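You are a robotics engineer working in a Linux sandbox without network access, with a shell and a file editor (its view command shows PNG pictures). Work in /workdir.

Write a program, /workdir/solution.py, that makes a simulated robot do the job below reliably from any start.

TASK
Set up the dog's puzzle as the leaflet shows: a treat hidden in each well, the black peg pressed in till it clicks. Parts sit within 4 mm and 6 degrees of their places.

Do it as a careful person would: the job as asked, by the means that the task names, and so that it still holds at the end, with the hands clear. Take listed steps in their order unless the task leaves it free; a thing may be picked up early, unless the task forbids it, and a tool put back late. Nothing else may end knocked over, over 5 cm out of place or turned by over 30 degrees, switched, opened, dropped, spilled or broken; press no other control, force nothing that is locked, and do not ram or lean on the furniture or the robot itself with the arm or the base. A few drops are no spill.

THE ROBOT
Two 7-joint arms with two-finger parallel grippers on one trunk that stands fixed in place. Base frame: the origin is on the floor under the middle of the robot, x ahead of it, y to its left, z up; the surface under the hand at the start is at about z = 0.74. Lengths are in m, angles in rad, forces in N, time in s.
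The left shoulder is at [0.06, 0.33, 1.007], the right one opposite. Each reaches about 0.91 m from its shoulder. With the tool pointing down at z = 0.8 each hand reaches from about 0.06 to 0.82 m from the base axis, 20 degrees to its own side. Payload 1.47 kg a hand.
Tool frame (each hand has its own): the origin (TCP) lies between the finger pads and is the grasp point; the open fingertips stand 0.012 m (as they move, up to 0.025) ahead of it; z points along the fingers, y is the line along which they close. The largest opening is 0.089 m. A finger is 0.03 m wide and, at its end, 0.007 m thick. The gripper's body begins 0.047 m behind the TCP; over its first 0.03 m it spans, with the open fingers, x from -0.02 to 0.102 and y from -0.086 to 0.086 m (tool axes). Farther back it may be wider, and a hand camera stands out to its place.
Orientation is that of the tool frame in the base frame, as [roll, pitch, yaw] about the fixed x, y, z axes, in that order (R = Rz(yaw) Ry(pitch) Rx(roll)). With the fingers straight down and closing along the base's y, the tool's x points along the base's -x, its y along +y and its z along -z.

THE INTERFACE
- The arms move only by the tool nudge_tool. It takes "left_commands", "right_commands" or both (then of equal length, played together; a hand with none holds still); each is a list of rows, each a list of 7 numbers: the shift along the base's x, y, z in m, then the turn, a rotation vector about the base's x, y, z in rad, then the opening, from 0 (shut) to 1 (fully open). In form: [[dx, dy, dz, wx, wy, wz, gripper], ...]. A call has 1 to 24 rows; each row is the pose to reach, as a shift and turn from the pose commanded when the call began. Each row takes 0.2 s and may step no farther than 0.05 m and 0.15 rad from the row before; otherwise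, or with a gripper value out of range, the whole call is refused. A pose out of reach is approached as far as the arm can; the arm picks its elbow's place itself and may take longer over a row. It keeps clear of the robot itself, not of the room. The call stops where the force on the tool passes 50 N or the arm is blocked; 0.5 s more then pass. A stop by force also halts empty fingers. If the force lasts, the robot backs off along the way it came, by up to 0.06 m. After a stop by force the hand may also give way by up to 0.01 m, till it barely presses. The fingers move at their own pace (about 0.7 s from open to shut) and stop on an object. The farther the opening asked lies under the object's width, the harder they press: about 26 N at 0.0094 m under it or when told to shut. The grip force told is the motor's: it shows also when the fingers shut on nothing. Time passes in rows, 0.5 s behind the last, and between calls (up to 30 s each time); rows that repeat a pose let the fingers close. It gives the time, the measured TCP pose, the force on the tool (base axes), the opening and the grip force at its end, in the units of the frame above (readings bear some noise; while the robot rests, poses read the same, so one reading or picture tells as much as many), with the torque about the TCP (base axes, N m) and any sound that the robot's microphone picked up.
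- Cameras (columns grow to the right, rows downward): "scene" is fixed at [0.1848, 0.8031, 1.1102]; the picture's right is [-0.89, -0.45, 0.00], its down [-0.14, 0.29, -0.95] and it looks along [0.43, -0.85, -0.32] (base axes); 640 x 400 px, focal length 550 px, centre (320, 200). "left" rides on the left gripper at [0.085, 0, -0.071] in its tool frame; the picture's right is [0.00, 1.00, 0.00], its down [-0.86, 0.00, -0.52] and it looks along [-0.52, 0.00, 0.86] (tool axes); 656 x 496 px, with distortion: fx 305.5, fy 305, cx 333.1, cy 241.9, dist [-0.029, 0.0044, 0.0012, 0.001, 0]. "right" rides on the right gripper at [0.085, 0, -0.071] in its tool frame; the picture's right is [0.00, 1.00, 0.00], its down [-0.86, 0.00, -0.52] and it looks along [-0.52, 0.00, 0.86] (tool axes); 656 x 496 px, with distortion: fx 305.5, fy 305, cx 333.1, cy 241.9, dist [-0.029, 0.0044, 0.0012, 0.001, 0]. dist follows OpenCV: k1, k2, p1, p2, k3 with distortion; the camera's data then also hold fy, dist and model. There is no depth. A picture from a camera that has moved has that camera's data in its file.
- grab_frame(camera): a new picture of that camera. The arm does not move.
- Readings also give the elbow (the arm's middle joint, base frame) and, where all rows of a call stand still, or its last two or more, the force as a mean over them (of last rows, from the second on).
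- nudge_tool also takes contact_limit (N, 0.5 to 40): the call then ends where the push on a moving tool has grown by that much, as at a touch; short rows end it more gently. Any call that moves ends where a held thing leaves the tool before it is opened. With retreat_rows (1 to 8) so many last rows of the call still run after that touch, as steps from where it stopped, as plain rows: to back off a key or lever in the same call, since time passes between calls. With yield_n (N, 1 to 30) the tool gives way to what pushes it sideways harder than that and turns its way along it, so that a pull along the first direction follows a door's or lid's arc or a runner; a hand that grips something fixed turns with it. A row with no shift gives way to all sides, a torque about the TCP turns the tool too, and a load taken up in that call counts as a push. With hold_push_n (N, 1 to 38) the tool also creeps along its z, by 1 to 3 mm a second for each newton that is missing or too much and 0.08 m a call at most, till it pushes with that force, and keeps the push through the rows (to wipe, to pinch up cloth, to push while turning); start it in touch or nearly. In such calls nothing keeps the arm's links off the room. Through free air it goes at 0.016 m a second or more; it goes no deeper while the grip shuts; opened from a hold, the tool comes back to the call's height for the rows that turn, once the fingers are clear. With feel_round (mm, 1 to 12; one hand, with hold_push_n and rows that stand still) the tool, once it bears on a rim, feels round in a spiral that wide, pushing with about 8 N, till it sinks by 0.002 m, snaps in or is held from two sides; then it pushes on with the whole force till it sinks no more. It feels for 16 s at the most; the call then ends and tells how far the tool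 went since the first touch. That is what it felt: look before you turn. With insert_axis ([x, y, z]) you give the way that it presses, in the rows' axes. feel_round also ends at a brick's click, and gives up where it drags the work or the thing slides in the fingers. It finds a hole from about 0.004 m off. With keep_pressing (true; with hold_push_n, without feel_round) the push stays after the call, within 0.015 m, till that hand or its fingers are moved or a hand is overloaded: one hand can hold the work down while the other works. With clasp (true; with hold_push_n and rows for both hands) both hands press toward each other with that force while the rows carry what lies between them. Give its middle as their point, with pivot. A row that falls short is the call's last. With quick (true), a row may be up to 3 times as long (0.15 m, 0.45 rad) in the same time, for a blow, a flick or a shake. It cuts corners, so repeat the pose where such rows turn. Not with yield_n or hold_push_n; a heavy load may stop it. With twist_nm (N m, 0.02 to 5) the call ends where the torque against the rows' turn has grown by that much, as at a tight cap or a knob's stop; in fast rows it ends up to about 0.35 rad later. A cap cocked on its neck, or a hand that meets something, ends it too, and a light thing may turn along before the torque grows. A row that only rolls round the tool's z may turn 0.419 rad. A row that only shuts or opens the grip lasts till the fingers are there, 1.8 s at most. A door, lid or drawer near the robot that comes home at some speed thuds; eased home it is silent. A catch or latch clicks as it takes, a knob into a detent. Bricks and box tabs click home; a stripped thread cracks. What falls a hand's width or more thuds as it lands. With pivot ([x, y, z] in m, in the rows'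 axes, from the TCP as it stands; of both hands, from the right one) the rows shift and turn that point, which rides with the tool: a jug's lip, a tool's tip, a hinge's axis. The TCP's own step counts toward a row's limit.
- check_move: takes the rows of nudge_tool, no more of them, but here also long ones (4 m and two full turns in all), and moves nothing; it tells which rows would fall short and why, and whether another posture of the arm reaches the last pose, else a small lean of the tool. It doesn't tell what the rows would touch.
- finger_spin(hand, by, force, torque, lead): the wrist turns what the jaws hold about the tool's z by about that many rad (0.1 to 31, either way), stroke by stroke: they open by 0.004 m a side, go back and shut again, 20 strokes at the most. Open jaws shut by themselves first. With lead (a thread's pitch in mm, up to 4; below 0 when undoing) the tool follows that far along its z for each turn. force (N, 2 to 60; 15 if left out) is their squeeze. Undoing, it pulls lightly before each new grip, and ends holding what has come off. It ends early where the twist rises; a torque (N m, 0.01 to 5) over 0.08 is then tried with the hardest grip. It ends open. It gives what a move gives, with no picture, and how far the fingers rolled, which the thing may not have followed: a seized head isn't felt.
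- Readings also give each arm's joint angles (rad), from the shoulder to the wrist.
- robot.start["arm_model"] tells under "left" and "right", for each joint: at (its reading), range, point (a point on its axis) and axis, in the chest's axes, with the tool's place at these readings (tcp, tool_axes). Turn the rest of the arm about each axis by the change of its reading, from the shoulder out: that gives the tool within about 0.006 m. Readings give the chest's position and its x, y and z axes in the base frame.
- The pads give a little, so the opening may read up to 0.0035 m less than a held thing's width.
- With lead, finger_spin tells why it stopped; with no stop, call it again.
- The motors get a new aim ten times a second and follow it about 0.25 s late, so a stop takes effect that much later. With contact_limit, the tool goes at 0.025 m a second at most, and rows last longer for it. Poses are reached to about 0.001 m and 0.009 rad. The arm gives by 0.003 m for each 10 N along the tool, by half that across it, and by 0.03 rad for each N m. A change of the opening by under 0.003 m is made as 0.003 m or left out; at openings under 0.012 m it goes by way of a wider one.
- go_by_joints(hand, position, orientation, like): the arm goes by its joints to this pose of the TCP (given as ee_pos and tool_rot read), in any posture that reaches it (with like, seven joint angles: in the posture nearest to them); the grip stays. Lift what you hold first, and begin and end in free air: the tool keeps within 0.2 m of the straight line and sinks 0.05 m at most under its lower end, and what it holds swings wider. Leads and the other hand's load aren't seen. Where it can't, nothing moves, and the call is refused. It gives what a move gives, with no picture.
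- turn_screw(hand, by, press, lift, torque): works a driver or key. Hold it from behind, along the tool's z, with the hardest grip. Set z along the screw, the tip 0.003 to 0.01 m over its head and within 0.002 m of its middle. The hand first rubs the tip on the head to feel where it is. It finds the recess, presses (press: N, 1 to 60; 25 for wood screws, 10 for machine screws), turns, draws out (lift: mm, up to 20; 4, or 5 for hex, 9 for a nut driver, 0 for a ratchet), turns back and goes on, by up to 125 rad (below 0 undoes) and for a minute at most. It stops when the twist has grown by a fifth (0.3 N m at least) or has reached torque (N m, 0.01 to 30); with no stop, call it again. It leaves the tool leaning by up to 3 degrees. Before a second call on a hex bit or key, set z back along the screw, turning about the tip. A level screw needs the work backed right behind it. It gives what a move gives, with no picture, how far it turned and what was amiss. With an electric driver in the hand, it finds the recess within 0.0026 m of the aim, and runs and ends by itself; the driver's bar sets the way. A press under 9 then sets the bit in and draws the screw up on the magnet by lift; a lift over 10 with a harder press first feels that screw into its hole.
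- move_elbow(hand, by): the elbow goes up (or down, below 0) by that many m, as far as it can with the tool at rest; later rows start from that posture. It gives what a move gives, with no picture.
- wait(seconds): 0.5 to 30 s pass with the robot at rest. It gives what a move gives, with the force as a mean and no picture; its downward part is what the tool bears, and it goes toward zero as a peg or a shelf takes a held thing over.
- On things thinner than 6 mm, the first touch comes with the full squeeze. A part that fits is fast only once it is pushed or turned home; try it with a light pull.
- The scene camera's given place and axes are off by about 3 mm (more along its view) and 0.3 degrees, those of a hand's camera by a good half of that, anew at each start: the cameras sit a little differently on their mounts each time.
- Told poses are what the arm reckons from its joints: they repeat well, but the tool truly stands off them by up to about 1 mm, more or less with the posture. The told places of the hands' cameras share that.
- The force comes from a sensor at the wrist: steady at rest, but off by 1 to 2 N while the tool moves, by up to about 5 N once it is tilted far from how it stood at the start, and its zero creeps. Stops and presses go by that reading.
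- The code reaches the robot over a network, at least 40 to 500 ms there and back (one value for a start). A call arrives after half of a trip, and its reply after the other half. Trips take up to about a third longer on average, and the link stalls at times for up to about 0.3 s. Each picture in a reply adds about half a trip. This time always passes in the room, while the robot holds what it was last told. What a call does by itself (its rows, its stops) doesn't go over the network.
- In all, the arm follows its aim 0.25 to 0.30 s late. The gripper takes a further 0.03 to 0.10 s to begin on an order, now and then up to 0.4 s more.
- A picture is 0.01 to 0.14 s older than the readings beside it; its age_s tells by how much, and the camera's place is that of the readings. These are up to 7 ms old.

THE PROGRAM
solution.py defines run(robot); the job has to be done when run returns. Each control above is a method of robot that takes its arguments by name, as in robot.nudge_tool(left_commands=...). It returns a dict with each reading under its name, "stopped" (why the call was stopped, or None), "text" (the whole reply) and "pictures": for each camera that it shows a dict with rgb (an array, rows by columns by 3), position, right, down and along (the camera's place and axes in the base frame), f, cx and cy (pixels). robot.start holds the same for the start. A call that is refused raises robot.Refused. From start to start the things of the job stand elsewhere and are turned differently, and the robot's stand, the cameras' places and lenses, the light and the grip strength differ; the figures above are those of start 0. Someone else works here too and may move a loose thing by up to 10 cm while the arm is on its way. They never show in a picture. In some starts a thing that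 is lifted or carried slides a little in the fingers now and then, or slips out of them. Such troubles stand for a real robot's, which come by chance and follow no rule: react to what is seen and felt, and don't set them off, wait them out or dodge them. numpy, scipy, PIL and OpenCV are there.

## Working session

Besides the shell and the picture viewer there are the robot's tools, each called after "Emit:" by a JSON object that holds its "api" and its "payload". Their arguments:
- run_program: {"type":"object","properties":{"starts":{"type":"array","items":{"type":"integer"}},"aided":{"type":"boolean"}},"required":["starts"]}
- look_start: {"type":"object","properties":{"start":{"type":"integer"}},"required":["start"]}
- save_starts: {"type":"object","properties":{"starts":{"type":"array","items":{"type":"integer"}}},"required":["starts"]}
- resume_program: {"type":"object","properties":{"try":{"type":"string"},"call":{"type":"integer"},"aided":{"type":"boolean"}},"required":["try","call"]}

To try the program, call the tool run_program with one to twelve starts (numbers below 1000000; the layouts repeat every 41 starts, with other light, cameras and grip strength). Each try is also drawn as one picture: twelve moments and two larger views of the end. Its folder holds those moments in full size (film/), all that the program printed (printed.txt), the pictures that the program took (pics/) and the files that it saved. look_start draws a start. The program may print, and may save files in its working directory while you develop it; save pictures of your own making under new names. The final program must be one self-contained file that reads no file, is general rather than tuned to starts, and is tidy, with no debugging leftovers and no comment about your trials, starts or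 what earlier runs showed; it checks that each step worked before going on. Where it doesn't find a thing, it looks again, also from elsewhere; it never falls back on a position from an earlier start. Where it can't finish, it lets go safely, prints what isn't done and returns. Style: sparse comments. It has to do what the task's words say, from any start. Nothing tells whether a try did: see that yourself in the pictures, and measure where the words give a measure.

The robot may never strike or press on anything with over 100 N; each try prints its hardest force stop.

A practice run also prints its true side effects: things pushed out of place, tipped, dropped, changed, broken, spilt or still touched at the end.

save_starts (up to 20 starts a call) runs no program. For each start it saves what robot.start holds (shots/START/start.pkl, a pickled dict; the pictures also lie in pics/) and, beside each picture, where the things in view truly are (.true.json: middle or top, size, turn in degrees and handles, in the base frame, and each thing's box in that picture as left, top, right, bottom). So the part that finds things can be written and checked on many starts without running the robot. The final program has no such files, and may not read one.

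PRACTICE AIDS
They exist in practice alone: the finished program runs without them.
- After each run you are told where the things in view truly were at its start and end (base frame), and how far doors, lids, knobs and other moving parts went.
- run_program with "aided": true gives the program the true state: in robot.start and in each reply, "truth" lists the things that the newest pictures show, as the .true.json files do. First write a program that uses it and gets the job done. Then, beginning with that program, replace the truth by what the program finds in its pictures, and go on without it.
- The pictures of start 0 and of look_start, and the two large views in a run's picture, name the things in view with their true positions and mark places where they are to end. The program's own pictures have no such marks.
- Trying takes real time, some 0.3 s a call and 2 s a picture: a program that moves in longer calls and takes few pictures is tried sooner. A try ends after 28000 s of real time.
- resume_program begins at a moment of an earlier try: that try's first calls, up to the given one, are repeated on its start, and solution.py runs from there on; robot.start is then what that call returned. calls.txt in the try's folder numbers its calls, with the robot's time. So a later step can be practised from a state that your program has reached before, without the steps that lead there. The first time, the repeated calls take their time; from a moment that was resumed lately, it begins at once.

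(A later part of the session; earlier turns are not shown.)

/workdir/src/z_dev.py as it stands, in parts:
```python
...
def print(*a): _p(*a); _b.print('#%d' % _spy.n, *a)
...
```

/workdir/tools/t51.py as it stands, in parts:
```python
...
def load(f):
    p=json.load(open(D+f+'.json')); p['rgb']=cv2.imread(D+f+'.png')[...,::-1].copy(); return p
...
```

```bash
cd /workdir && cat src/d_arm.py src/g_motion.py; ls runs/041_start4118/pics/*.png | wc -l; python - <<'E'
import glob,os,json
fs=sorted(glob.glob('/workdir/runs/041_start4118/pics/*.json'),key=lambda f:int(os.path.basename(f).split('_')[0]))
for i,f in enumerate(fs[-55:-25]):
    j=json.load(open(f)); print(len(fs)-55+i-3,os.path.basename(f),j.get('position'),j.get('along'))
E
```

```text
# ---------------------------------------------------------------- room to move

GRIPPER_BODY = np.vstack([grid((-24, 24), (-50, 50), (-45, -45), (3, 5, 1)),
                          grid((-55, -55), (-25, 25), (-116, -72), (1, 3, 3)),
                          grid((72, 108), (-20, 20), (-95, -57), (3, 3, 2)),
                          lathe((40, -135), (45, -190), (50, -240), sides=10)])


def hand_points(opening):
    """Points on the fingers' ends, and on the bulk of the hand behind them."""
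    w, t = opening / 2 / MM, fingertip(opening) / MM
    tips = np.vstack([grid((-15, 15), (w, w + 7), (t, t), (7, 3, 1)),
                      grid((-15, 15), (w, w + 7), (t - 30, t - 5), (2, 2, 6)),
                      grid((-10, 10), (w + 14, w + 14), (t - 35, t - 7), (3, 1, 4))])
    links = np.vstack([grid((-15, 15), (w + 18, w + 18), (t - 43, t - 43), (2, 1, 1)),
                       grid((-7, 7), (w + 42, w + 42), (t - 58, t - 58), (2, 1, 1))])
    return np.vstack([tips, tips * (1, -1, 1)]), np.vstack([links, links * (1, -1, 1), GRIPPER_BODY])


class Heights:
    """Height maps of everything on the table: true to size, and with a safety margin."""
    CELL, ORIGIN, SIZE = 0.0015, np.array([-0.3, -0.95]), (1000, 1270)

    def __init__(self, things):
        self.fine = np.full(self.SIZE, TABLE_Z, np.float32)
        pieces, self.to_leaflet = [], frame((-9, 0, 0))
        for thing in things:
            if thing.kind == "leaflet":
                self.to_leaflet = inverse(thing.T)
                pieces += [apply(thing.T, box((0.5 * s - 8, 190), (-216, 216), (0, 0.87 * s + 9)))
                           for s in range(0, 301, 10)]
            else:
                pieces += thing.solid()
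        pieces += [box((1070, 1300), (-1000, 1000), (0, 3000)), box((-300, 1300), (-1000, -720), (0, 3000))]
        for piece in sorted(pieces, key=lambda P: P[:, 2].max()):
            corners = np.round((piece[:, 1::-1] - self.ORIGIN[::-1]) / self.CELL * 8).astype(np.int32)
            cv2.fillConvexPoly(self.fine, cv2.convexHull(corners), float(piece[:, 2].max()), cv2.LINE_8, 3)
        self.wide = cv2.dilate(self.fine, cv2.getStructuringElement(cv2.MORPH_ELLIPSE, (15, 15)))

    def under(self, P, wide=False):
        i = np.clip(np.round((P[..., :2] - self.ORIGIN) / self.CELL).astype(int), 0, np.array(self.SIZE) - 1)
        return (self.wide if wide else self.fine)[i[..., 0], i[..., 1]]

    def gap(self, P, wide=False):
        return (P[..., 2] - self.under(P, wide)).min(-1)

    def berth(self, P):
        """How far the points keep from the leaflet, which a light touch would topple."""
        x, y, z = np.moveaxis(apply(self.to_leaflet, P), -1, 0)
        return norm(np.maximum(np.stack([0.5 * z - 0.87 * x, abs(y) - 0.21, z - 0.261], -1), 0)).min(-1)


def line(a, b, count):
    """Poses from just after a up to b, for whole batches: (n, count, 6)."""
    a, b = np.broadcast_arrays(np.atleast_2d(a), np.atleast_2d(b))
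    return a[:, None] + (b - a)[:, None] * (np.arange(1, count + 1) / count)[:, None]


CROSSING = range(2, 20)     # a path's poses between its rise and its descent


def raised(pose, by):
    return pose + np.multiply.outer(by, (0, 0, 1, 0, 0, 0))


# ---------------------------------------------------------------- one arm

class Arm:
    def __init__(self, robot, side):
        self.robot, self.side = robot, side
        model, chest = robot.start["arm_model"][side], np.array(robot.start["chest position"])
        self.zero, self.range = np.array(model["at"]), np.array(model["range"])
        self.points, self.tcp = np.array(model["point"]) + chest, np.array(model["tcp"]) + chest
        self.axes = np.array(model["axis"]) / norm(np.array(model["axis"]))[:, None]
        self.tool_axes = np.array(model["tool_axes"]).T
        self.skew = np.cross(np.eye(3), self.axes[:, None])
        self.shoulder = self.points[0]
        self.mount, self.grey, self.other = np.zeros(6), None, None
        self.widest = robot.start[side + "_opening"]
        self.width = self.widest
        self.read(robot.start)
        self.aim, self.parked_q = self.tool, self.q
        self.load, self.held = None, None

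    def read(self, reply):
        self.reply = reply
        self.tool = frame(reply[self.side + "_ee_pos"])
        self.tool[:3, :3] = Rotation.from_euler("xyz", reply[self.side + "_tool_rot"]).as_matrix()
        self.q = np.array(reply[self.side + "_joint angles"])
        self.opening = reply[self.side + "_opening"]
        usual = heading(self.tool[:3, 3] - self.shoulder) + self.q[6] * np.sign(self.axes[6, 2])
        yaw = usual + wrap(heading(self.tool[:3, 1]) + PI / 2 - usual)
        self.pose = np.r_[self.tool[:3, 3], yaw, np.arctan2(self.tool[2, 0], -self.tool[2, 2]),
                          -np.arcsin(self.tool[2, 1])]

    def unwound(self, poses):
        """The same poses, with the yaw at which the wrist is least wound up."""
        poses = np.array(poses, float)
        outward = heading(poses[..., :3] - self.shoulder)
        poses[..., 3] = outward + wrap(poses[..., 3] - outward)
        return poses

    def kinematics(self, q):
        R, t = np.tile(np.eye(3), (len(q), 1, 1)), np.zeros((len(q), 3))
        points, axes = [], []
        for angle, point, axis, K in zip((q - self.zero).T, self.points, self.axes, self.skew):
            points.append(R @ point + t)
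            axes.append(R @ axis)
            R = R @ (np.eye(3) + np.sin(angle)[:, None, None] * K + (1 - np.cos(angle))[:, None, None] * (K @ K))
            t = points[-1] - R @ point
        return R @ self.tcp + t, R @ self.tool_axes, np.stack(points, 1), np.stack(axes, 1)

    def solve(self, q, poses, rounds=2, level=0.0):
        """Least joint motion to the poses, as the robot does it; level draws the elbow upright."""
        goal = tool_axes(poses)
        for _ in range(rounds):
            p, R, points, axes = self.kinematics(q)
            miss = np.c_[poses[:, :3] - p, np.cross(R, goal, axis=1).sum(2) / 2]
            J = np.concatenate([np.cross(axes, p[:, None] - points), axes], 2)
            pull = np.zeros_like(q)
            pull[:, 2] = -level * q[:, 2]
            wanted = (miss - (pull[:, None] @ J)[:, 0])[..., None]
            step = J @ np.linalg.solve(J.transpose(0, 2, 1) @ J + 1e-5 * np.eye(6), wanted)
            q = q + np.clip(pull + step[..., 0], -0.5, 0.5)
        return q

    def skeleton(self, q):
        p, _, points, _ = self.kinematics(q)
        elbow, wrist, flange = points[:, 3], points[:, 4], points[:, 6]
        return np.stack([elbow, (2 * elbow + wrist) / 3, (elbow + 2 * wrist) / 3, wrist,
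                         (wrist + flange) / 2, flange, (flange + p) / 2, p], 1)

    def rehearse(self, q, paths, heights, opening, loads):
        """Cost of each path (infinite where it can't be done) and its last joints; loads are points on the tool."""
        q = np.array(np.broadcast_to(q, (len(paths), 7)))
        cost, strain = np.zeros(len(paths)), np.zeros(len(paths))
        tips, bulk = hand_points(opening)
        neighbour = self.other.skeleton(self.other.parked_q[None])[0]

        def margins(q):
            return np.c_[q[:, 5] - 0.2, q[:, 3] - 0.56, 2.98 - q[:, 3],
                         np.minimum(q - self.range[:, 0], self.range[:, 1] - q)[:, [0, 1, 2, 4, 6]] - 0.1]

        least = np.minimum(margins(q) - 0.03, 0)
        for k in range(paths.shape[1]):
            live = np.flatnonzero(np.isfinite(cost))
            if not len(live):
                break
            poses, before = paths[live, k], q[live]
            q[live] = now = self.solve(before, poses)
            bones, axes = self.skeleton(now), tool_axes(poses).transpose(0, 2, 1)
            fine, coarse, load = (poses[:, None, :3] + points @ axes for points in (tips, bulk, loads[live]))
            room = margins(now)
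            ok = ((room > least[live]).all(1) & (norm(bones[:, -1] - poses[:, :3]) < 0.003)
                  & (heights.gap(fine) > 0.0008) & (heights.gap(coarse, True) > 0.008)
                  & (heights.gap(bones[:, :4], True) > 0.08) & (heights.berth(bones[:, :6]) > 0.075)
                  & (norm(bones[:, :, None] - neighbour).min((1, 2)) > 0.2))
            berth = heights.berth(np.concatenate([fine, coarse, load], 1))
            cost[live] += (1 if k in CROSSING else 0.2) * (0.014 / np.maximum(berth, 0.008)) ** 3
            if k in CROSSING:
                ok &= (berth > 0.008) & (heights.gap(load) > 0.005)
            tight = np.maximum(1 - room / (0.3, 0.3, 0.2, 0.3, 0.3, 0.3, 0.3, 0.6), 0).sum(1)
            tight += 0.5 * (heights.gap(fine, True) < 0) + 0.5 * (heights.gap(coarse, True) < 0.02)
            strain[live] = np.maximum(strain[live], tight)
            cost[live] += np.where(ok, 0.1 * abs(now - before) @ (1, 1, 2, 1, 2, 1, 1), np.inf)
        return cost + strain, q

    def nudge(self, tools, **options):
        turn = self.aim[:3, :3].T
        rows = [[*(T[:3, 3] - self.aim[:3, 3]), *Rotation.from_matrix(T[:3, :3] @ turn).as_rotvec(),
                 self.width / self.widest] for T in tools]
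        reply = self.robot.nudge_tool(**{self.side + "_commands": np.array(rows).tolist()}, **options)
        self.read(reply)
        self.other.read(reply)
        slack = inverse(tools[-1]) @ self.tool
        turned = Rotation.from_matrix(slack[:3, :3]).as_rotvec()
        arrived = not reply["stopped"] and norm(slack[:3, 3]) < 0.004 and norm(turned) < 0.03
        self.aim = tools[-1] @ frame(0.3 * slack[:3, 3], 0.3 * turned) if arrived else self.tool
        return arrived

    def follow(self, path, step=0.03, **options):
        """Moves through the poses; tells whether the tool got to the last."""
        path = np.vstack([self.pose, path])
        legs = np.diff(path, axis=0)
        along = np.r_[0, np.cumsum(np.maximum(norm(legs[:, :3]) / step, norm(legs[:, 3:]) / 0.125) + 1e-9)]
        marks = np.linspace(0, along[-1], int(np.ceil(along[-1])) + 1)[1:]
        tools = [tool_frame(pose) for pose in np.stack([np.interp(marks, along, column) for column in path.T], 1)]
        tools.append(tools[-1])
        chunks = np.array_split(np.array(tools), -(-len(tools) // 24))
        return all(self.nudge(chunk, **options) for chunk in chunks)

    def move(self, path, step=0.03, **options):
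        if not self.follow(path, step, **options):
            raise Trouble("the %s hand was held up" % self.side)

    def rise(self, by):
        """Goes straight up, slowly at first."""
        self.follow([raised(self.pose, by)], 0.012)

    def grip(self, width):
        self.width = min(width, self.widest)
        self.nudge([self.aim] * 2)

    def push(self, force, rows, **options):
        """Bears straight down for a while; tells whether that made a sound."""
        self.nudge([self.aim] * rows, hold_push_n=force, insert_axis=[0, 0, -1], **options)
        self.aim = self.tool
        return bool(self.reply.get("heard"))

    def tip_height(self):
        return apply(self.tool, hand_points(0)[0])[:, 2].min()

    def look(self, reply=None):
        picture = (reply or self.robot.grab_frame(camera=self.side))["pictures"][self.side]
        view = View(picture, self.tool, self.opening, self.mount, self.grey)
        self.grey = view.grey
        return view

    def swing_to(self, pose):
        """Goes by the joints to the pose, with the elbow upright; a wide swing is made only well above the table."""
        outward, sense = heading(pose[:3] - self.shoulder), np.sign(self.axes[0, 2])
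        seed = np.array([[sense * outward, 0.2, 0, 1.8, 0, 1.14, sense * (outward - pose[3])]])
        like = self.solve(seed, pose[None], 30, 0.3)[0]
        sound = (abs(like) < (2, 1.9, 0.3, 3, 2, 3, 2.9)).all() and like[5] > 0.3
        if sound and (min(pose[2], self.pose[2]) > TABLE_Z + 0.22 or abs(like - self.q).max() < 1.0):
            angles = Rotation.from_matrix(tool_axes(pose)).as_euler("xyz")
            try:
                self.read(self.robot.go_by_joints(hand=self.side, position=pose[:3].tolist(),
                                                  orientation=angles.tolist(), like=like.tolist()))
                self.aim = self.tool
            except self.robot.Refused:
                pass


# ---------------------------------------------------------------- getting about

class Mover(Scene):
    def __init__(self, robot):
        super().__init__()
        self.robot = robot
        self.left, self.right = self.arms = Arm(robot, "left"), Arm(robot, "right")
        self.left.other, self.right.other = self.right, self.left
        self.random, self.setbacks = np.random.default_rng(0), 0

    def by_nearness(self, point):
        return sorted(self.arms, key=lambda arm: norm(point - arm.shoulder))

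    def handiest(self, point):
        """The arm that is at work near the point, or else the nearer one."""
        busy = [arm for arm in self.arms if norm(point - arm.pose[:3]) < 0.2 and self.setbacks < 2]
        return (busy + self.by_nearness(point))[0]

    def route(self, arm, ends, height, heights, opening, q=None, start=None, then=None, loads=None):
        """Rehearses crossings to the ends and the paths that follow them; returns costs, paths and joints."""
        direct = cruise(arm.pose if start is None else start, ends, height)
        q = np.broadcast_to(arm.q if q is None else q, (len(direct), 7))
        paths = variants(direct, arm.shoulder)
        whole = paths if then is None else np.concatenate([paths, np.concatenate([then] * 3)], 1)
        loads = np.zeros((len(direct), 1, 3)) if loads is None else loads
        cost, q = arm.rehearse(np.concatenate([q] * 3), whole, heights, opening, np.concatenate([loads] * 3))
        best = cost.reshape(3, -1).argmin(0) * len(direct) + np.arange(len(direct))
        # After a setback, other ways than the cheapest get their turn.
        variety = 0.4 * min(max(self.setbacks - 1, 0), 3) * self.random.random(len(best))
        return cost[best] + variety, paths[best], q[best]

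    def go(self, arm, ends, extra=0.0):
        """Takes the empty hand to the cheapest of the ends."""
        ends, heights = arm.unwound(ends), self.heights()
        cost, paths, _ = self.route(arm, ends, TABLE_Z + 0.12, heights, arm.width)
        if not np.isfinite(cost).any():
            raise Trouble("the %s hand found no way" % arm.side)
        berth = heights.berth(ends[:, None, :3] + np.vstack(hand_points(arm.width)) @ tool_axes(ends).swapaxes(1, 2))
        best = (cost + extra + 10 * (berth < 0.03)).argmin()
        arm.move(paths[best], 0.04)
        if abs(arm.q[2]) > 0.45 and berth[best] > 0.08:
            arm.swing_to(arm.pose)

    def park(self, arm):
        aside = np.array([0.36, 0.46 * np.sign(arm.shoulder[1]), 1.0])
        if norm(arm.pose[:3] - aside) > 0.01:
            try:
                self.go(arm, [(*aside, yaw, 0, 0) for yaw in np.linspace(-1.5, 1.5, 7)])
            except Trouble:
                arm.rise(max(aside[2] - arm.pose[2], 0))
                arm.swing_to(np.r_[aside, 0, 0, 0])
            arm.parked_q = arm.q
        if norm(arm.pose[:3] - aside) > 0.01:
            raise Trouble("the %s hand could not get out of the way" % arm.side)

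    def view_of(self, arm, point, distance, turn=None, slant=0.0):
        """A picture of the point, about so far slanted from above and so turned from the arm's outward direction."""
        self.park(arm.other)
        outward = heading(np.array(point) - arm.shoulder)
        turns, insistence = np.r_[np.linspace(-2, 2, 9), turn or 0], 0.2 if turn is None else 3
        ends = np.array([(0, 0, 0, outward + by, tilt, 0) for by in turns for tilt in (-0.25, 0, 0.2, 0.4, 0.6, 0.8)])
        angle = CAMERA_PITCH - 0.13
        sight = tool_axes(ends) @ (-np.sin(angle), 0, np.cos(angle))
        ends[:, :3] = point - distance * sight - tool_axes(ends) @ CAMERA
        blocked = self.heights().gap(point - np.linspace(0.025, 0.1, 16)[:, None] * sight[:, None]) < 0
        arm.width = arm.widest
        astray = insistence * abs(ends[:, 3] - outward - turns[-1])
        self.go(arm, ends, 3 * abs(ends[:, 4] + slant - angle) + 3 * blocked + astray)
        return self.look(arm)

    def approaches(self, arm, thing, heights, shift=None):
        """Grasps, with the cost, path and joints of getting over each and of lifting or shifting from there."""
        poses = arm.unwound(grasps(thing, heights))
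        if not len(poses):
            return poses, np.zeros(0), None, None
        overs = raised(poses, 0.05)
        ends = poses if shift is None else poses + np.r_[shift, 0, 0, 0]
        then = np.concatenate([line(overs, poses, 4), line(poses, ends, 1 if shift is None else 8),
                               line(ends, raised(ends, 0.05), 1)], 1)
        cost, paths, joints = self.route(arm, overs, TABLE_Z + 0.11, heights, grip_of(thing)[2], then=then)
        return poses, cost + abs(poses[:, 4:]) @ (1.5, 6), paths, joints

    def plan_shift(self, thing, shift):
        """The arm, path and grasp with which to move a thing along without lifting it."""
        heights = self.heights(thing)
        for arm in sorted(self.arms, key=lambda arm: arm is not self.handiest(thing.centre)):
            poses, cost, paths, _ = self.approaches(arm, thing, heights, shift)
            if np.isfinite(cost).any():
                return arm, paths[cost.argmin()], poses[cost.argmin()]
        raise Trouble("there is no way to shift the %s" % thing.name)

    def delivery(self, arm, thing, places, starts, heights):
        """The cheapest way on from one of the starts, each (cost, pose, joints, held): cost, index, place and path."""
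        steep = 3 * (thing.kind == "peg")       # seen from above, its head hides its shaft
        ways = sorted(((start[0] + place.cost + 1.5 * abs(end[4]) + steep * (end[4] > 0.6), i, place, end)
                       for i, start in enumerate(starts) for place in places
                       for end in arm.unwound(place.tools(thing, start[3])) if -0.75 < end[4] < 1.0),
                      key=lambda way: way[0])
        best = (np.inf, None, None, None)
        for first in range(0, len(ways), 200):
            cost, index, owners, ends = map(np.array, zip(*ways[first:first + 200]))
            if cost[0] + 0.8 >= best[0]:
                break
            _, poses, joints, helds = map(np.array, zip(*(starts[i] for i in index)))
            low = [lowest(thing, held, way).min() for held, way in zip(helds, line(poses, ends, 4))]
            loads = np.array([apply(held, thing.points[::5]) for held in helds])
            more, paths, _ = self.route(arm, ends, TABLE_Z + CARRY - np.array(low), heights,
                                        grip_of(thing)[1] + 0.006, joints, poses, loads=loads)
            k = (cost + more).argmin()
            if cost[k] + more[k] < best[0]:
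                best = (cost[k] + more[k], index[k], owners[k], paths[k])
        return best

    def plan(self, thing, places, arms=None):
        """The best way to bring the thing to one of the places: cost, arm, path to the thing and grasp."""
        heights, best = self.heights(thing), (np.inf, None, None, None)
        for arm in arms or self.by_nearness(thing.centre):
            if best[0] < 3:
                break
            poses, cost, paths, joints = self.approaches(arm, thing, heights)
            usable = np.flatnonzero(np.isfinite(cost))
            starts = [(cost[k], paths[k, -1], joints[k], inverse(tool_frame(poses[k])) @ thing.T) for k in usable]
            total, i, _, _ = self.delivery(arm, thing, places, starts, heights)
            if total < best[0]:
                best = (total, arm, paths[usable[i]], poses[usable[i]])
        return best

    def free_spots(self, thing, arm):
        """Clear places on the table, handiest for the arm first."""
        heights, ring = self.heights(thing), lathe((0, 0), (25, 0), (50, 0), (70, 0), sides=16)
        spots = np.array([(x, y, TABLE_Z) for x in np.arange(0.3, 0.8, 0.03) for y in np.arange(-0.54, 0.5, 0.03)])
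        clear = heights.gap(spots[:, None] + ring, True) > -0.001
        for point in self.dish:
            clear &= norm(spots[:, :2] - point[:2]) > 0.11
        spots = spots[clear]
        handy = norm(spots[:, :2] - arm.shoulder[:2] * (1, 0.8) - (0.47, 0))
        chosen = []
        for spot_at in spots[np.argsort(handy)]:
            if all(norm(spot_at - other) > 0.1 for other in chosen):
                chosen.append(spot_at)
        return chosen[:3]

    def stages(self, thing, place):
        """Places on the table from which the thing can be brought to its place, at the cost of that."""
        was, stages = thing.T, []
        around = np.arange(12) * PI / 6
        # Let go at a slant, a tipped part falls back on its foot; failing that, it is laid where there is room.
        slants = {0.75: 0, 0.95: 0.7, 2.1: 6} if tipped(thing) else {}
        for arm in self.by_nearness(thing.centre):
            for spot_at in self.free_spots(thing, arm):
                for turn in [leaning(yaw, PEG_LEAN) for yaw in around] if thing.kind == "peg" else [np.eye(4)]:
                    thing.T = frame(spot_at - MM * UP) @ resting(thing, turn)       # a little low, for a margin
                    there_already = norm(thing.T[:3, 3] - was[:3, 3]) < 0.01
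                    cost = np.inf if there_already else self.plan(thing, [place], [arm])[0]
                    stages.append(Place(thing.T, cost=cost))
                    stages += [Place(thing.T @ leaning(yaw, by), cost=cost + slants[by])
                               for by in slants for yaw in around]
                thing.T = was
                if thing.kind == "peg" and min(stage.cost for stage in stages) < 5:
                    return stages
        return stages
98
40 234_left.json [0.5029, -0.1012, 0.9416] [-0.144, 0.0421, -0.9887]
41 236_left.json [0.7615, 0.2445, 0.8966] [-0.4676, 0.2085, -0.8589]
42 242_left.json [0.6189, -0.1441, 0.9028] [-0.1825, 0.479, -0.8587]
43 250_left.json [0.5896, -0.0669, 0.9424] [0.0045, 0.1387, -0.9903]
44 252_left.json [0.7262, 0.2019, 0.9117] [0.0195, 0.3516, -0.9359]
45 258_left.json [0.7024, -0.0976, 0.9176] [-0.1258, 0.3383, -0.9325]
46 265_left.json [0.678, -0.0324, 0.9417] [-0.0707, 0.1225, -0.99]
47 267_left.json [0.5454, 0.1633, 0.9202] [-0.0941, 0.343, -0.9346]
48 274_left.json [0.6895, -0.1028, 0.9291] [-0.0607, 0.3534, -0.9335]
49 279_left.json [0.6897, -0.1011, 0.9555] [-0.0537, 0.3491, -0.9355]
50 281_left.json [0.7629, 0.3022, 0.9046] [-0.1332, 0.501, -0.8551]
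51 288_left.json [0.546, -0.1394, 0.9156] [0.2587, 0.4486, -0.8554]
52 293_left.json [0.5461, -0.1389, 0.9404] [0.2691, 0.4451, -0.8541]
53 295_left.json [0.8984, 0.3123, 0.9525] [0.171, -0.0982, -0.9803]
54 300_left.json [0.8823, 0.3228, 0.9423] [0.2048, -0.2114, -0.9557]
55 303_left.json [0.8529, 0.3359, 0.9955] [0.053, -0.0325, -0.9981]
56 305_left.json [0.8839, 0.3583, 0.9367] [0.2239, -0.1238, -0.9668]
57 307_left.json [0.8838, 0.359, 0.9361] [0.2239, -0.1239, -0.9667]
58 309_left.json [0.8835, 0.3584, 0.9364] [0.2239, -0.1239, -0.9667]
59 314_left.json [0.876, 0.3647, 0.9814] [0.2186, -0.125, -0.9678]
60 316_left.json [0.8849, 0.3608, 0.9364] [0.2182, -0.1254, -0.9679]
61 318_left.json [0.8841, 0.3599, 0.9354] [0.2211, -0.1195, -0.968]
62 320_left.json [0.8844, 0.3595, 0.9357] [0.2211, -0.1192, -0.968]
63 323_left.json [0.8759, 0.364, 0.9823] [0.2212, -0.1195, -0.9679]
64 325_left.json [0.8849, 0.3603, 0.9363] [0.2224, -0.1226, -0.9672]
65 328_left.json [0.8843, 0.3596, 0.9357] [0.2223, -0.1226, -0.9672]
66 330_left.json [0.8842, 0.3603, 0.9363] [0.2227, -0.1221, -0.9672]
67 334_left.json [0.8759, 0.3642, 0.9821] [0.2214, -0.1242, -0.9672]
68 336_left.json [0.8842, 0.36, 0.9369] [0.2217, -0.1241, -0.9672]
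69 338_left.json [0.8844, 0.3595, 0.9359] [0.2189, -0.1226, -0.968]
```

```bash
cd /workdir && python - <<'E'
import cv2,numpy as np
ns=[281,293,295,300,303,305]
ims=[cv2.resize(cv2.imread(f'runs/041_start4118/pics/{n}_left.png'),(492,372)) for n in ns]
cv2.imwrite('view/a.png',np.vstack([np.hstack(ims[:3]),np.hstack(ims[3:])]))
E
cat src/e_places.py; ls runs/041_start4118 runs/041_start4118/film; cat src/z_dev.py
```

```text
# ---------------------------------------------------------------- grasps and places

CARRY = 0.08
# Per kind, in mm: the grip point's height on the thing, its width there, the opening to come with,
# and the height on the thing that the fingers must stay above.
GRIPS = {"treat": (12.5, 17, 27, 6.5), "slider": (28, 21, 42, 16), "lid": (33, 21, 44, 16), "peg": (45, 23, 38, -99)}
RIM_GRIPS = {"slider": (3.5, 56, 74, -99), "lid": (9.5, 52, 70, -99)}      # for when it lies on its knob
BY_SHAFT, BY_ENDS = (12, 13, 26, -99), (26, 52, 66, -99)                    # for a peg that is hemmed in
ANYHOW = (14, 40, 66, -99)      # only to draw a part along the table
GENTLE = 0.0125     # the opening to ask for on a treat, which is brittle
TILTS = (0, 0.18, 0.35, 0.5, 0.62, 0.74, 0.84, 0.93)
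ASIDES = MM * np.array([0, -4, 4, -8, 8, -11, 11])


def tipped(thing):
    return thing.kind in RIM_GRIPS and lean(thing.T) > 1.2


def grip_of(thing):
    return MM * np.array(thing.grip or (RIM_GRIPS if tipped(thing) else GRIPS)[thing.kind])


def grip_point(thing, T=None):
    return apply(thing.T if T is None else T, UP * grip_of(thing)[0])


def grasps(thing, heights, yaw=0.0):
    """Tool poses that take the thing by its knob, rim, head or upper half."""
    if thing.kind == "treat":
        square = heading(thing.T[:3, 0]) + np.arange(4) * PI / 2
        poses = deepest(thing, heights, square, TILTS[:4])
        for askew in (0, 0.2, 0.4, 0.6, 0.78):
            if not len(poses):
                poses = np.vstack([deepest(thing, heights, np.r_[square - askew, square + askew], TILTS[:5], aside)
                                   for aside in ASIDES])
        return poses
    if thing.grip is ANYHOW:
        poses = np.vstack([deepest(thing, heights, np.arange(24) * PI / 12, TILTS[:6], aside) for aside in ASIDES[::3]])
        across = (apply(thing.T, thing.points) - poses[:, None, :3]) @ tool_axes(poses)[..., 1:2]
        return poses[abs(across).max((1, 2)) < grip_of(thing)[2] / 2 - 0.003]
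    if thing.grip is BY_ENDS:
        yaws = heading(thing.T[:3, 2]) + np.array([-PI, PI]) / 2
        poses = np.vstack([deepest(thing, heights, yaws, TILTS, aside) for aside in ASIDES])
        return poses if abs(lean(thing.T) - PI / 2) < 0.4 else poses[:0]
    if lean(thing.T) < 0.1:
        yaws = yaw + np.arange(24) * PI / 12
        stretched = [deepest(thing, heights, yaws, [TILTS[-2]], aside) for aside in (-0.002, 0.003)]
        return np.vstack([deepest(thing, heights, yaws, TILTS), *stretched])
    poses = []
    for roll in (0,) if thing.kind == "slider" else (0, -0.14, 0.14, -0.26, 0.26):      # about its axis, for reach
        askew = np.arcsin(np.clip(np.tan(roll) / np.tan(lean(thing.T)), -1, 1))
        yaws = heading(thing.T[:3, 2]) + np.array([askew, PI - askew])
        poses.append(deepest(thing, heights, yaws, TILTS + (-0.18, -0.35, -0.5), roll=roll))
    return np.vstack(poses)


def deepest(thing, heights, yaws, tilts, aside=None, roll=0.0):
    """For each yaw and tilt the deepest grasp that there is room for, if any; aside is off the pads' middle."""
    _, width, opening, floor = grip_of(thing)
    poses = np.array([[(0, 0, 0, yaw, tilt, roll)] * 12 for tilt in tilts for yaw in yaws], float)
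    axes, tilt = tool_axes(poses), poses[..., 4]
    inward = np.linspace(0.012, 0.003 if lean(thing.T) > 0.1 else 0.001, 12) + 0 * tilt
    aside = np.clip(-0.02 * tilt, -0.008, 0.008) if aside is None else aside + 0 * tilt
    on_pad = np.stack([aside, 0 * tilt, fingertip(width) - inward], -1)
    poses[..., :3] = grip_point(thing) - (axes @ on_pad[..., None])[..., 0]
    tips, bulk = (poses[..., None, :3] + np.vstack(points) @ axes.swapaxes(-1, -2)
                  for points in zip(hand_points(width), hand_points(opening)))
    own = apply(inverse(thing.T), tips)
    room = ((heights.gap(tips) > 0.002) & (heights.gap(bulk, True) > 0.009)
            & ((own[..., 2] > floor) | (norm(own[..., :2]) > 0.04)).all(-1))
    return poses[np.arange(len(poses)), room.argmax(1)][room.any(1)]


class Place:
    """A pose to set a thing down in, given in the board's frame or else the base's."""

    def __init__(self, T, board=None, period=None, cost=0.0):
        self.T, self.board, self.period, self.cost = T, board, period, cost

    def pose(self):
        return self.board.T @ self.T if self.board else self.T

    def tools(self, thing, held, near=None):
        """Tool poses that put the thing there, or the one nearest to a yaw; held is its pose in the tool's frame."""
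        T, axis = self.pose(), held[:3, 2]
        level = np.array([0, 0, 0, 0, np.arctan2(axis[0], -axis[2]), -np.arcsin(axis[1])])
        if thing.grip is BY_ENDS:
            yaws, tilts, level = np.array([heading(T[:3, 2]) + np.sign(axis[1]) * PI / 2]), 0, np.zeros(6)
        elif lean(T) > 0.1:
            yaws, tilts = heading(T[:3, 2]) + np.array([0, PI]), wrap(level[4] + lean(T) * np.array([-1, 1]))
        elif self.period:
            yaws = heading(T[:3, 0]) - heading(tool_axes(level) @ held[:3, 0]) + np.arange(0, 6.2, self.period)
            tilts = level[4]
        else:
            yaws, tilts = (near or 0) + np.arange(18) * PI / 9, level[4]
        poses = np.tile(level, (len(yaws), 1))
        poses[:, 3], poses[:, 4] = (near or 0) + wrap(yaws - (near or 0)), tilts
        poses[:, :3] = T[:3, 3] - tool_axes(poses) @ held[:3, 3]
        if not self.board:
            poses[:, 2] = TABLE_Z - lowest(thing, held, poses)
        return poses if near is None else poses[abs(poses[:, 3] - near).argmin()]


def lowest(thing, held, poses):
    """Height of the held thing's lowest point over the TCP."""
    return (tool_axes(poses)[..., 2, :] @ apply(held, thing.points).T).min(-1)


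def on_board(at, z):
    return frame(MM * np.array([*at, z]))


# The sliders end a little deeper than their wells' middles, which leaves the peg room.
SLIDER_HOMES = {c: on_board((x, CHANNEL_Y), FLOOR) for c, x in zip(CHANNEL_WELLS, (-110.3, -59.6, -8.8))}
LID_HOMES = {c: on_board(at, FLOOR - 7) for c, at in ROUND_WELLS.items()}
# A treat is let go where the fingers stay clear of the board and of the channel's lips.
TREAT_DROPS = {c: on_board(at, FLOOR + (3 if c in CHANNEL_WELLS else -3)) for c, at in WELLS.items()}
PEG_DROP = on_board(PEG_HOLE, FLOOR - 8)


def cruise(start, ends, height):
    """Paths that rise to the height, cross over and come down to the ends."""
    start, ends = np.broadcast_arrays(np.atleast_2d(start), np.atleast_2d(ends))
    a, b = (raised(pose, np.maximum(height - pose[:, 2], 0)) for pose in (start, ends))
    return np.concatenate([line(start, a, CROSSING.start), line(a, b, len(CROSSING)), line(b, ends, 3)], 1)


def variants(paths, shoulder):
    """Crossings as they are, with less tilt in their middle to spare the wrist, and drawn in towards the shoulder."""
    eased, drawn = paths.copy(), paths.copy()
    phase = np.linspace(0, PI, len(CROSSING) + 1)[1:]
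    eased[:, CROSSING, 4] *= 1 - 0.85 * np.sin(phase) ** 2
    a, b = (paths[:, k - 1, None, :2] for k in (CROSSING.start, CROSSING.stop))
    along = a + (b - a) * np.sin(phase[:, None] / 2) ** 2
    drawn[:, CROSSING, :2] = along + 0.2 * np.sin(phase[:, None]) * (shoulder[:2] - along)
    return np.concatenate([paths, eased, drawn])
runs/041_start4118:
calls.txt
film
film.png
pics
printed.txt
solution.py

runs/041_start4118/film:
00_0s.png
01_26s.png
02_71s.png
03_99s.png
04_145s.png
05_189s.png
06_265s.png
07_335s.png
08_464s.png
09_579s.png
10_788s.png
11_889s.png


# ======== dev tail
import time as _time, sys as _sys, pickle as _pickle
np.set_printoptions(precision=2, suppress=True, linewidth=220)
_looks = []
_log = open('log.txt', 'w')
import builtins as _b
def _p(*a): _b.print(*a, file=_log, flush=True)
def print(*a): _p(*a); _b.print('#%d' % _spy.n, *a)
_DROP = None and ({"treat":.04,"slider":.22,"lid":.35,"peg":.5},3,(.1,.95))
class _Spy:
    def __init__(s, r):
        s.r, s.start, s.Refused, s.n, s.truth, s.t, s.k = r, r.start, r.Refused, 0, r.start.get('truth'), 0, 0
        s.drops, s.rng = 0, np.random.default_rng(int(sum(p['rgb'].sum() for p in r.start.get('pictures', {}).values())))
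    def __getattr__(s, name):
        def call(**k):
            f = _sys._getframe(1); chain = []
            while f and len(chain) < 2:
                n = f.f_code.co_name
                if not n.startswith(('<', '_')) and n not in ('nudge', 'follow', 'move', 'look', 'carry', 'go', 'lookouts', 'push'): chain.append(n)
                f = f.f_back
            s.n += 1; chain = '<'.join(chain)
            key = [a for a in k if a.endswith('commands')]
            arm = key and _job and getattr(_job, key[0].split('_')[0])
            if _DROP and arm and arm.load and chain.startswith('hover<set_down') and len(k[key[0]]) > 5 and _spy.drops < _DROP[1] and s.rng.random() < _DROP[0].get(arm.load.kind, 0):
                rows = k[key[0]]; cut = int(len(rows) * s.rng.uniform(*_DROP[2])); rows = [list(r) for r in rows[:cut + 2]]; s.drops += 1
                for r in rows[cut:]: r[6] = (arm.opening + 0.02) / arm.widest
                s.r.nudge_tool(**{key[0]: rows}); s.r.nudge_tool(**{key[0]: [[0, 0, 0, 0, 0, 0, rows[-1][6]]] * 2}); s.n += 2
                o = s.r.nudge_tool(**{key[0]: [[0] * 6 + [arm.width / arm.widest]] * 2}); o['stopped'] = 'DEV DROP ' + arm.load.name
            else: o = getattr(s.r, name)(**k)
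            if o.get('truth'): s.truth = o['truth']
            side = k.get('hand') or k.get('camera') or ('left' if 'left_commands' in k else 'right')
            opts = {a: b for a, b in k.items() if not a.endswith('commands') and a not in ('position', 'orientation', 'like')}
            if name == 'grab_frame': s.k += 1; s.chain = chain; _p('#%d LOOK %d %s %s' % (s.n, s.k, side, chain))
            else:
                extra = {a: b for a, b in o.items() if not a.startswith(('left', 'right', 'chest', 'stopped in')) and a not in ('text', 'pictures', 'time', 'truth') and b}
                if 'stopped' in extra: extra['stopped'] = extra['stopped'].split('; the commanded')[0]
                _p('#%d t%.0f %s %s' % (s.n, o['time'], side[0], chain), opts or '', np.array(o[side + '_ee_pos']) * 1000, 'F', o[side + '_force'], 'op %.1f/%.0f' % (o[side + '_opening'] * 1000, o[side + '_grip_force']), extra or '', np.array(o[side + '_joint angles']) if name != 'nudge_tool' or extra or abs(o[side + '_joint angles'][2]) > .45 else '')
            return o
        return call
_NAMES = {'board': 'puzzle board', 'treat': 'dog treat', 'peg': 'locking peg'}
def _cmp(thing, T=None):
    T = thing.T if T is None else T
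    if T is None: return 'None'
    c = apply(T, thing.middle)
    out = '%s %s yaw %.1f lean %.1f' % (thing.name, c * 1000, np.degrees(heading(T[:3, 0])), np.degrees(lean(T)))
    ts = [t for t in (_spy.truth or []) if t['name'] == _NAMES.get(thing.name, thing.name)]
    if ts:
        t = min(ts, key=lambda t: norm(c - t['centre']))
        out += ' | err %s yaw %s tilt %s' % ((c - t['centre']) * 1000, t['yaw'], t['tilt'])
    return out
def _after(name, show):
    f = getattr(Job, name)
    def _g(self, *a, **k):
        global _job; _job = self
        try: r = f(self, *a, **k)
        except Trouble: _p('   ', name, 'FAILED', _last, _best); raise
        text = show(self, r, *a)
        if text: _p('   ', name, text)
        return r
    setattr(Job, name, _g)
_fit, _best_fit, _look, _last, _best, _job = fit, best_fit, Arm.look, '', '', None
def fit(thing, *a, **k):
    global _last
    r = _fit(thing, *a, **k); _last = '(%.2f)' % r[1]; return r
def best_fit(*a, **k):
    global _best
    r = _best_fit(*a, **k); _best = '[%.2f]' % r[0]; return r
def _l(arm, reply=None):
    v = _look(arm, reply)
    if reply is None:
        _looks.append(dict(side=arm.side, tool=arm.tool, opening=arm.opening, mount=arm.mount, grey=arm.grey, truth=_spy.truth, chain=_spy.chain, n=_spy.n,
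                           things=[(t.name, t.T) for t in _job.things()] if _job else [], load=arm.load and arm.load.name, held=arm.held))
    return v
Arm.look = _l
_after('sight', lambda J, r, thing, *a: '%s %s %s' % (r, _best, _cmp(thing)))
_after('holds_treat', lambda J, r, v, c: '%s %s %s' % (r, c, _sq))
_after('note_stray', lambda J, r, v: '%s %s' % (_sq, [_cmp(t) for t in J.treats if t in J.riding]))
_after('count_treats', lambda J, r: '%s %d' % (sorted(J.filled), len(J.treats)))
_squares, _support, _sq, _sup = squares, support, '', ''
def squares(*a):
    global _sq
    r = _squares(*a); _sq = '<%.2f>' % r[0].max(); return r
def support(*a):
    global _sup
    r = _support(*a); _sup = '{%.2f}' % r; return r
_after('sight_load', lambda J, r, arm, view: '%s grip %s axis %s %s' % (_last, grip_point(arm.load, arm.held) * 1000, arm.held[:3, 2], _cmp(arm.load)))
_after('track_board', lambda J, r, *a: '%s %s %s' % (_last, _sup, _cmp(J.board)))
_after('examine', lambda J, r, thing, T: '%s %s %s' % (r, _best, _cmp(thing)))
_after('lid_shows', lambda J, r, v, lid: '%s %s' % (r, _cmp(lid)))
_after('peg_in_hole', lambda J, r: '%s %s %s' % (r, _best, _cmp(J.peg)))
_after('calibrate', lambda J, r, arm: str(arm.mount * 1000))
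_after('park', lambda J, r, arm: '')
_after('survey', lambda J, r: '\n      '.join(['%.2f ' % t.score + _cmp(t) for t in J.things()]))
_after('plan', lambda J, r, thing, places, arms=None: '' if arms else '%s %s cost %.2f %s' % (r[1] and r[1].side, thing.name, r[0], r[3]))
_after('stages', lambda J, r, *a: str(np.sort([s.cost for s in r])[:12]))
_run = run
def run(robot):
    global _spy
    _spy = _Spy(robot); t0 = _time.time()
    try: _run(_spy)
    finally:
        _pickle.dump(_looks, open('looks.pkl', 'wb'))
        print('real %.0f cpu %.0f' % (_time.time() - t0, _time.process_time()))
_plan, _forced = Job.plan, []
def _fp(J, thing, places, arms=None):
    want = BY_ENDS
    if _FORCE and thing.kind == 'peg' and not arms and not _forced and int(J.robot.start['pictures']['scene']['rgb'].sum()) % 2:
        if thing.grip is not want: return (np.inf, None, None, None)
        _forced.append(1); print('FORCED', want)
    return _plan(J, thing, places, arms)
Job.plan = _fp
_FORCE = False
_RESUME = True
if _RESUME:
    _init, _ainit, _survey = Seeker.__init__, Arm.__init__, Job.survey
    def _ai(s, robot, side):
        _ainit(s, robot, side); s.widest = 0.0888
    def _si(s, robot):
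        _p('keys', list(robot.start), list(robot.start.get('pictures', {})))
        robot.start = dict(robot.start)
        robot.start['pictures'] = {c: robot.r.grab_frame(camera=c)['pictures'][c] for c in ('left', 'right', 'scene')}
        _init(s, robot)
        for a in s.arms: a.grey = None
    def _sv(s):
        _survey(s)
        if norm(s.board.T[:2, 3] - (.573, -.019)) < .01:
            s.filled.add('green'); s.treats.append(new_treat()); s.treats[-1].T = frame((.5, 0, .82)); s.treats[-1].missing = True
            Job.undone = lambda s: [st for st in _undone(s) if 'channel' in st[0] or 'green' in st[0]]
        else:
            s.filled |= set(CHANNEL_WELLS)
            for c in s.sliders: s.record(s.sliders[c], s.board.T @ SLIDER_HOMES[c])
            s.peg.T = frame((.62, -.27, .8)) if s.board.T[0, 3] < .55 else frame((.51, -.38, .8)); s.peg.missing = True
            Job.undone = lambda s: [st for st in _undone(s) if 'peg' in st[0]]
    _undone = Job.undone
    Job.inspect = lambda s: None
    Arm.__init__, Seeker.__init__, Job.survey = _ai, _si, _sv

_LIDTEST = False
_touch = Job.touch
def _t(J, arm, thing, top):
    _touch(J, arm, thing, top); _p('    TOUCH %.1f tilt %.2f' % ((arm.tip_height() - top[2]) * 1000, arm.pose[4]))
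Job.touch = _t
_after('seated', lambda J, r, lid: '%s %s' % (r, _cmp(lid)))
if _LIDTEST:
    _hover, _dropped = Job.hover, set()
    def _h(J, arm, places):
        r = _hover(J, arm, places); lid = arm.load
        if lid.kind == 'lid' and lid not in _dropped and r[0].board:
            _dropped.add(lid); off = _spy.rng.choice([0, 1.5, 3, 5, 8]) * MM; a = _spy.rng.uniform(0, 6.28); h = _spy.rng.uniform(0.01, 0.03)
            print('DEV lid drop', lid.name, off, round(h, 3))
            arm.follow([r[1] + (off * np.cos(a), off * np.sin(a), h, 0, 0, 0)], 0.01)
            w = arm.width; arm.grip(0.04); arm.rise(0.04); arm.grip(w)
        return r
    Job.hover = _h
    _undone = Job.undone
    Job.undone = lambda s: [st for st in _undone(s) if 'lid' in st[0]]
```

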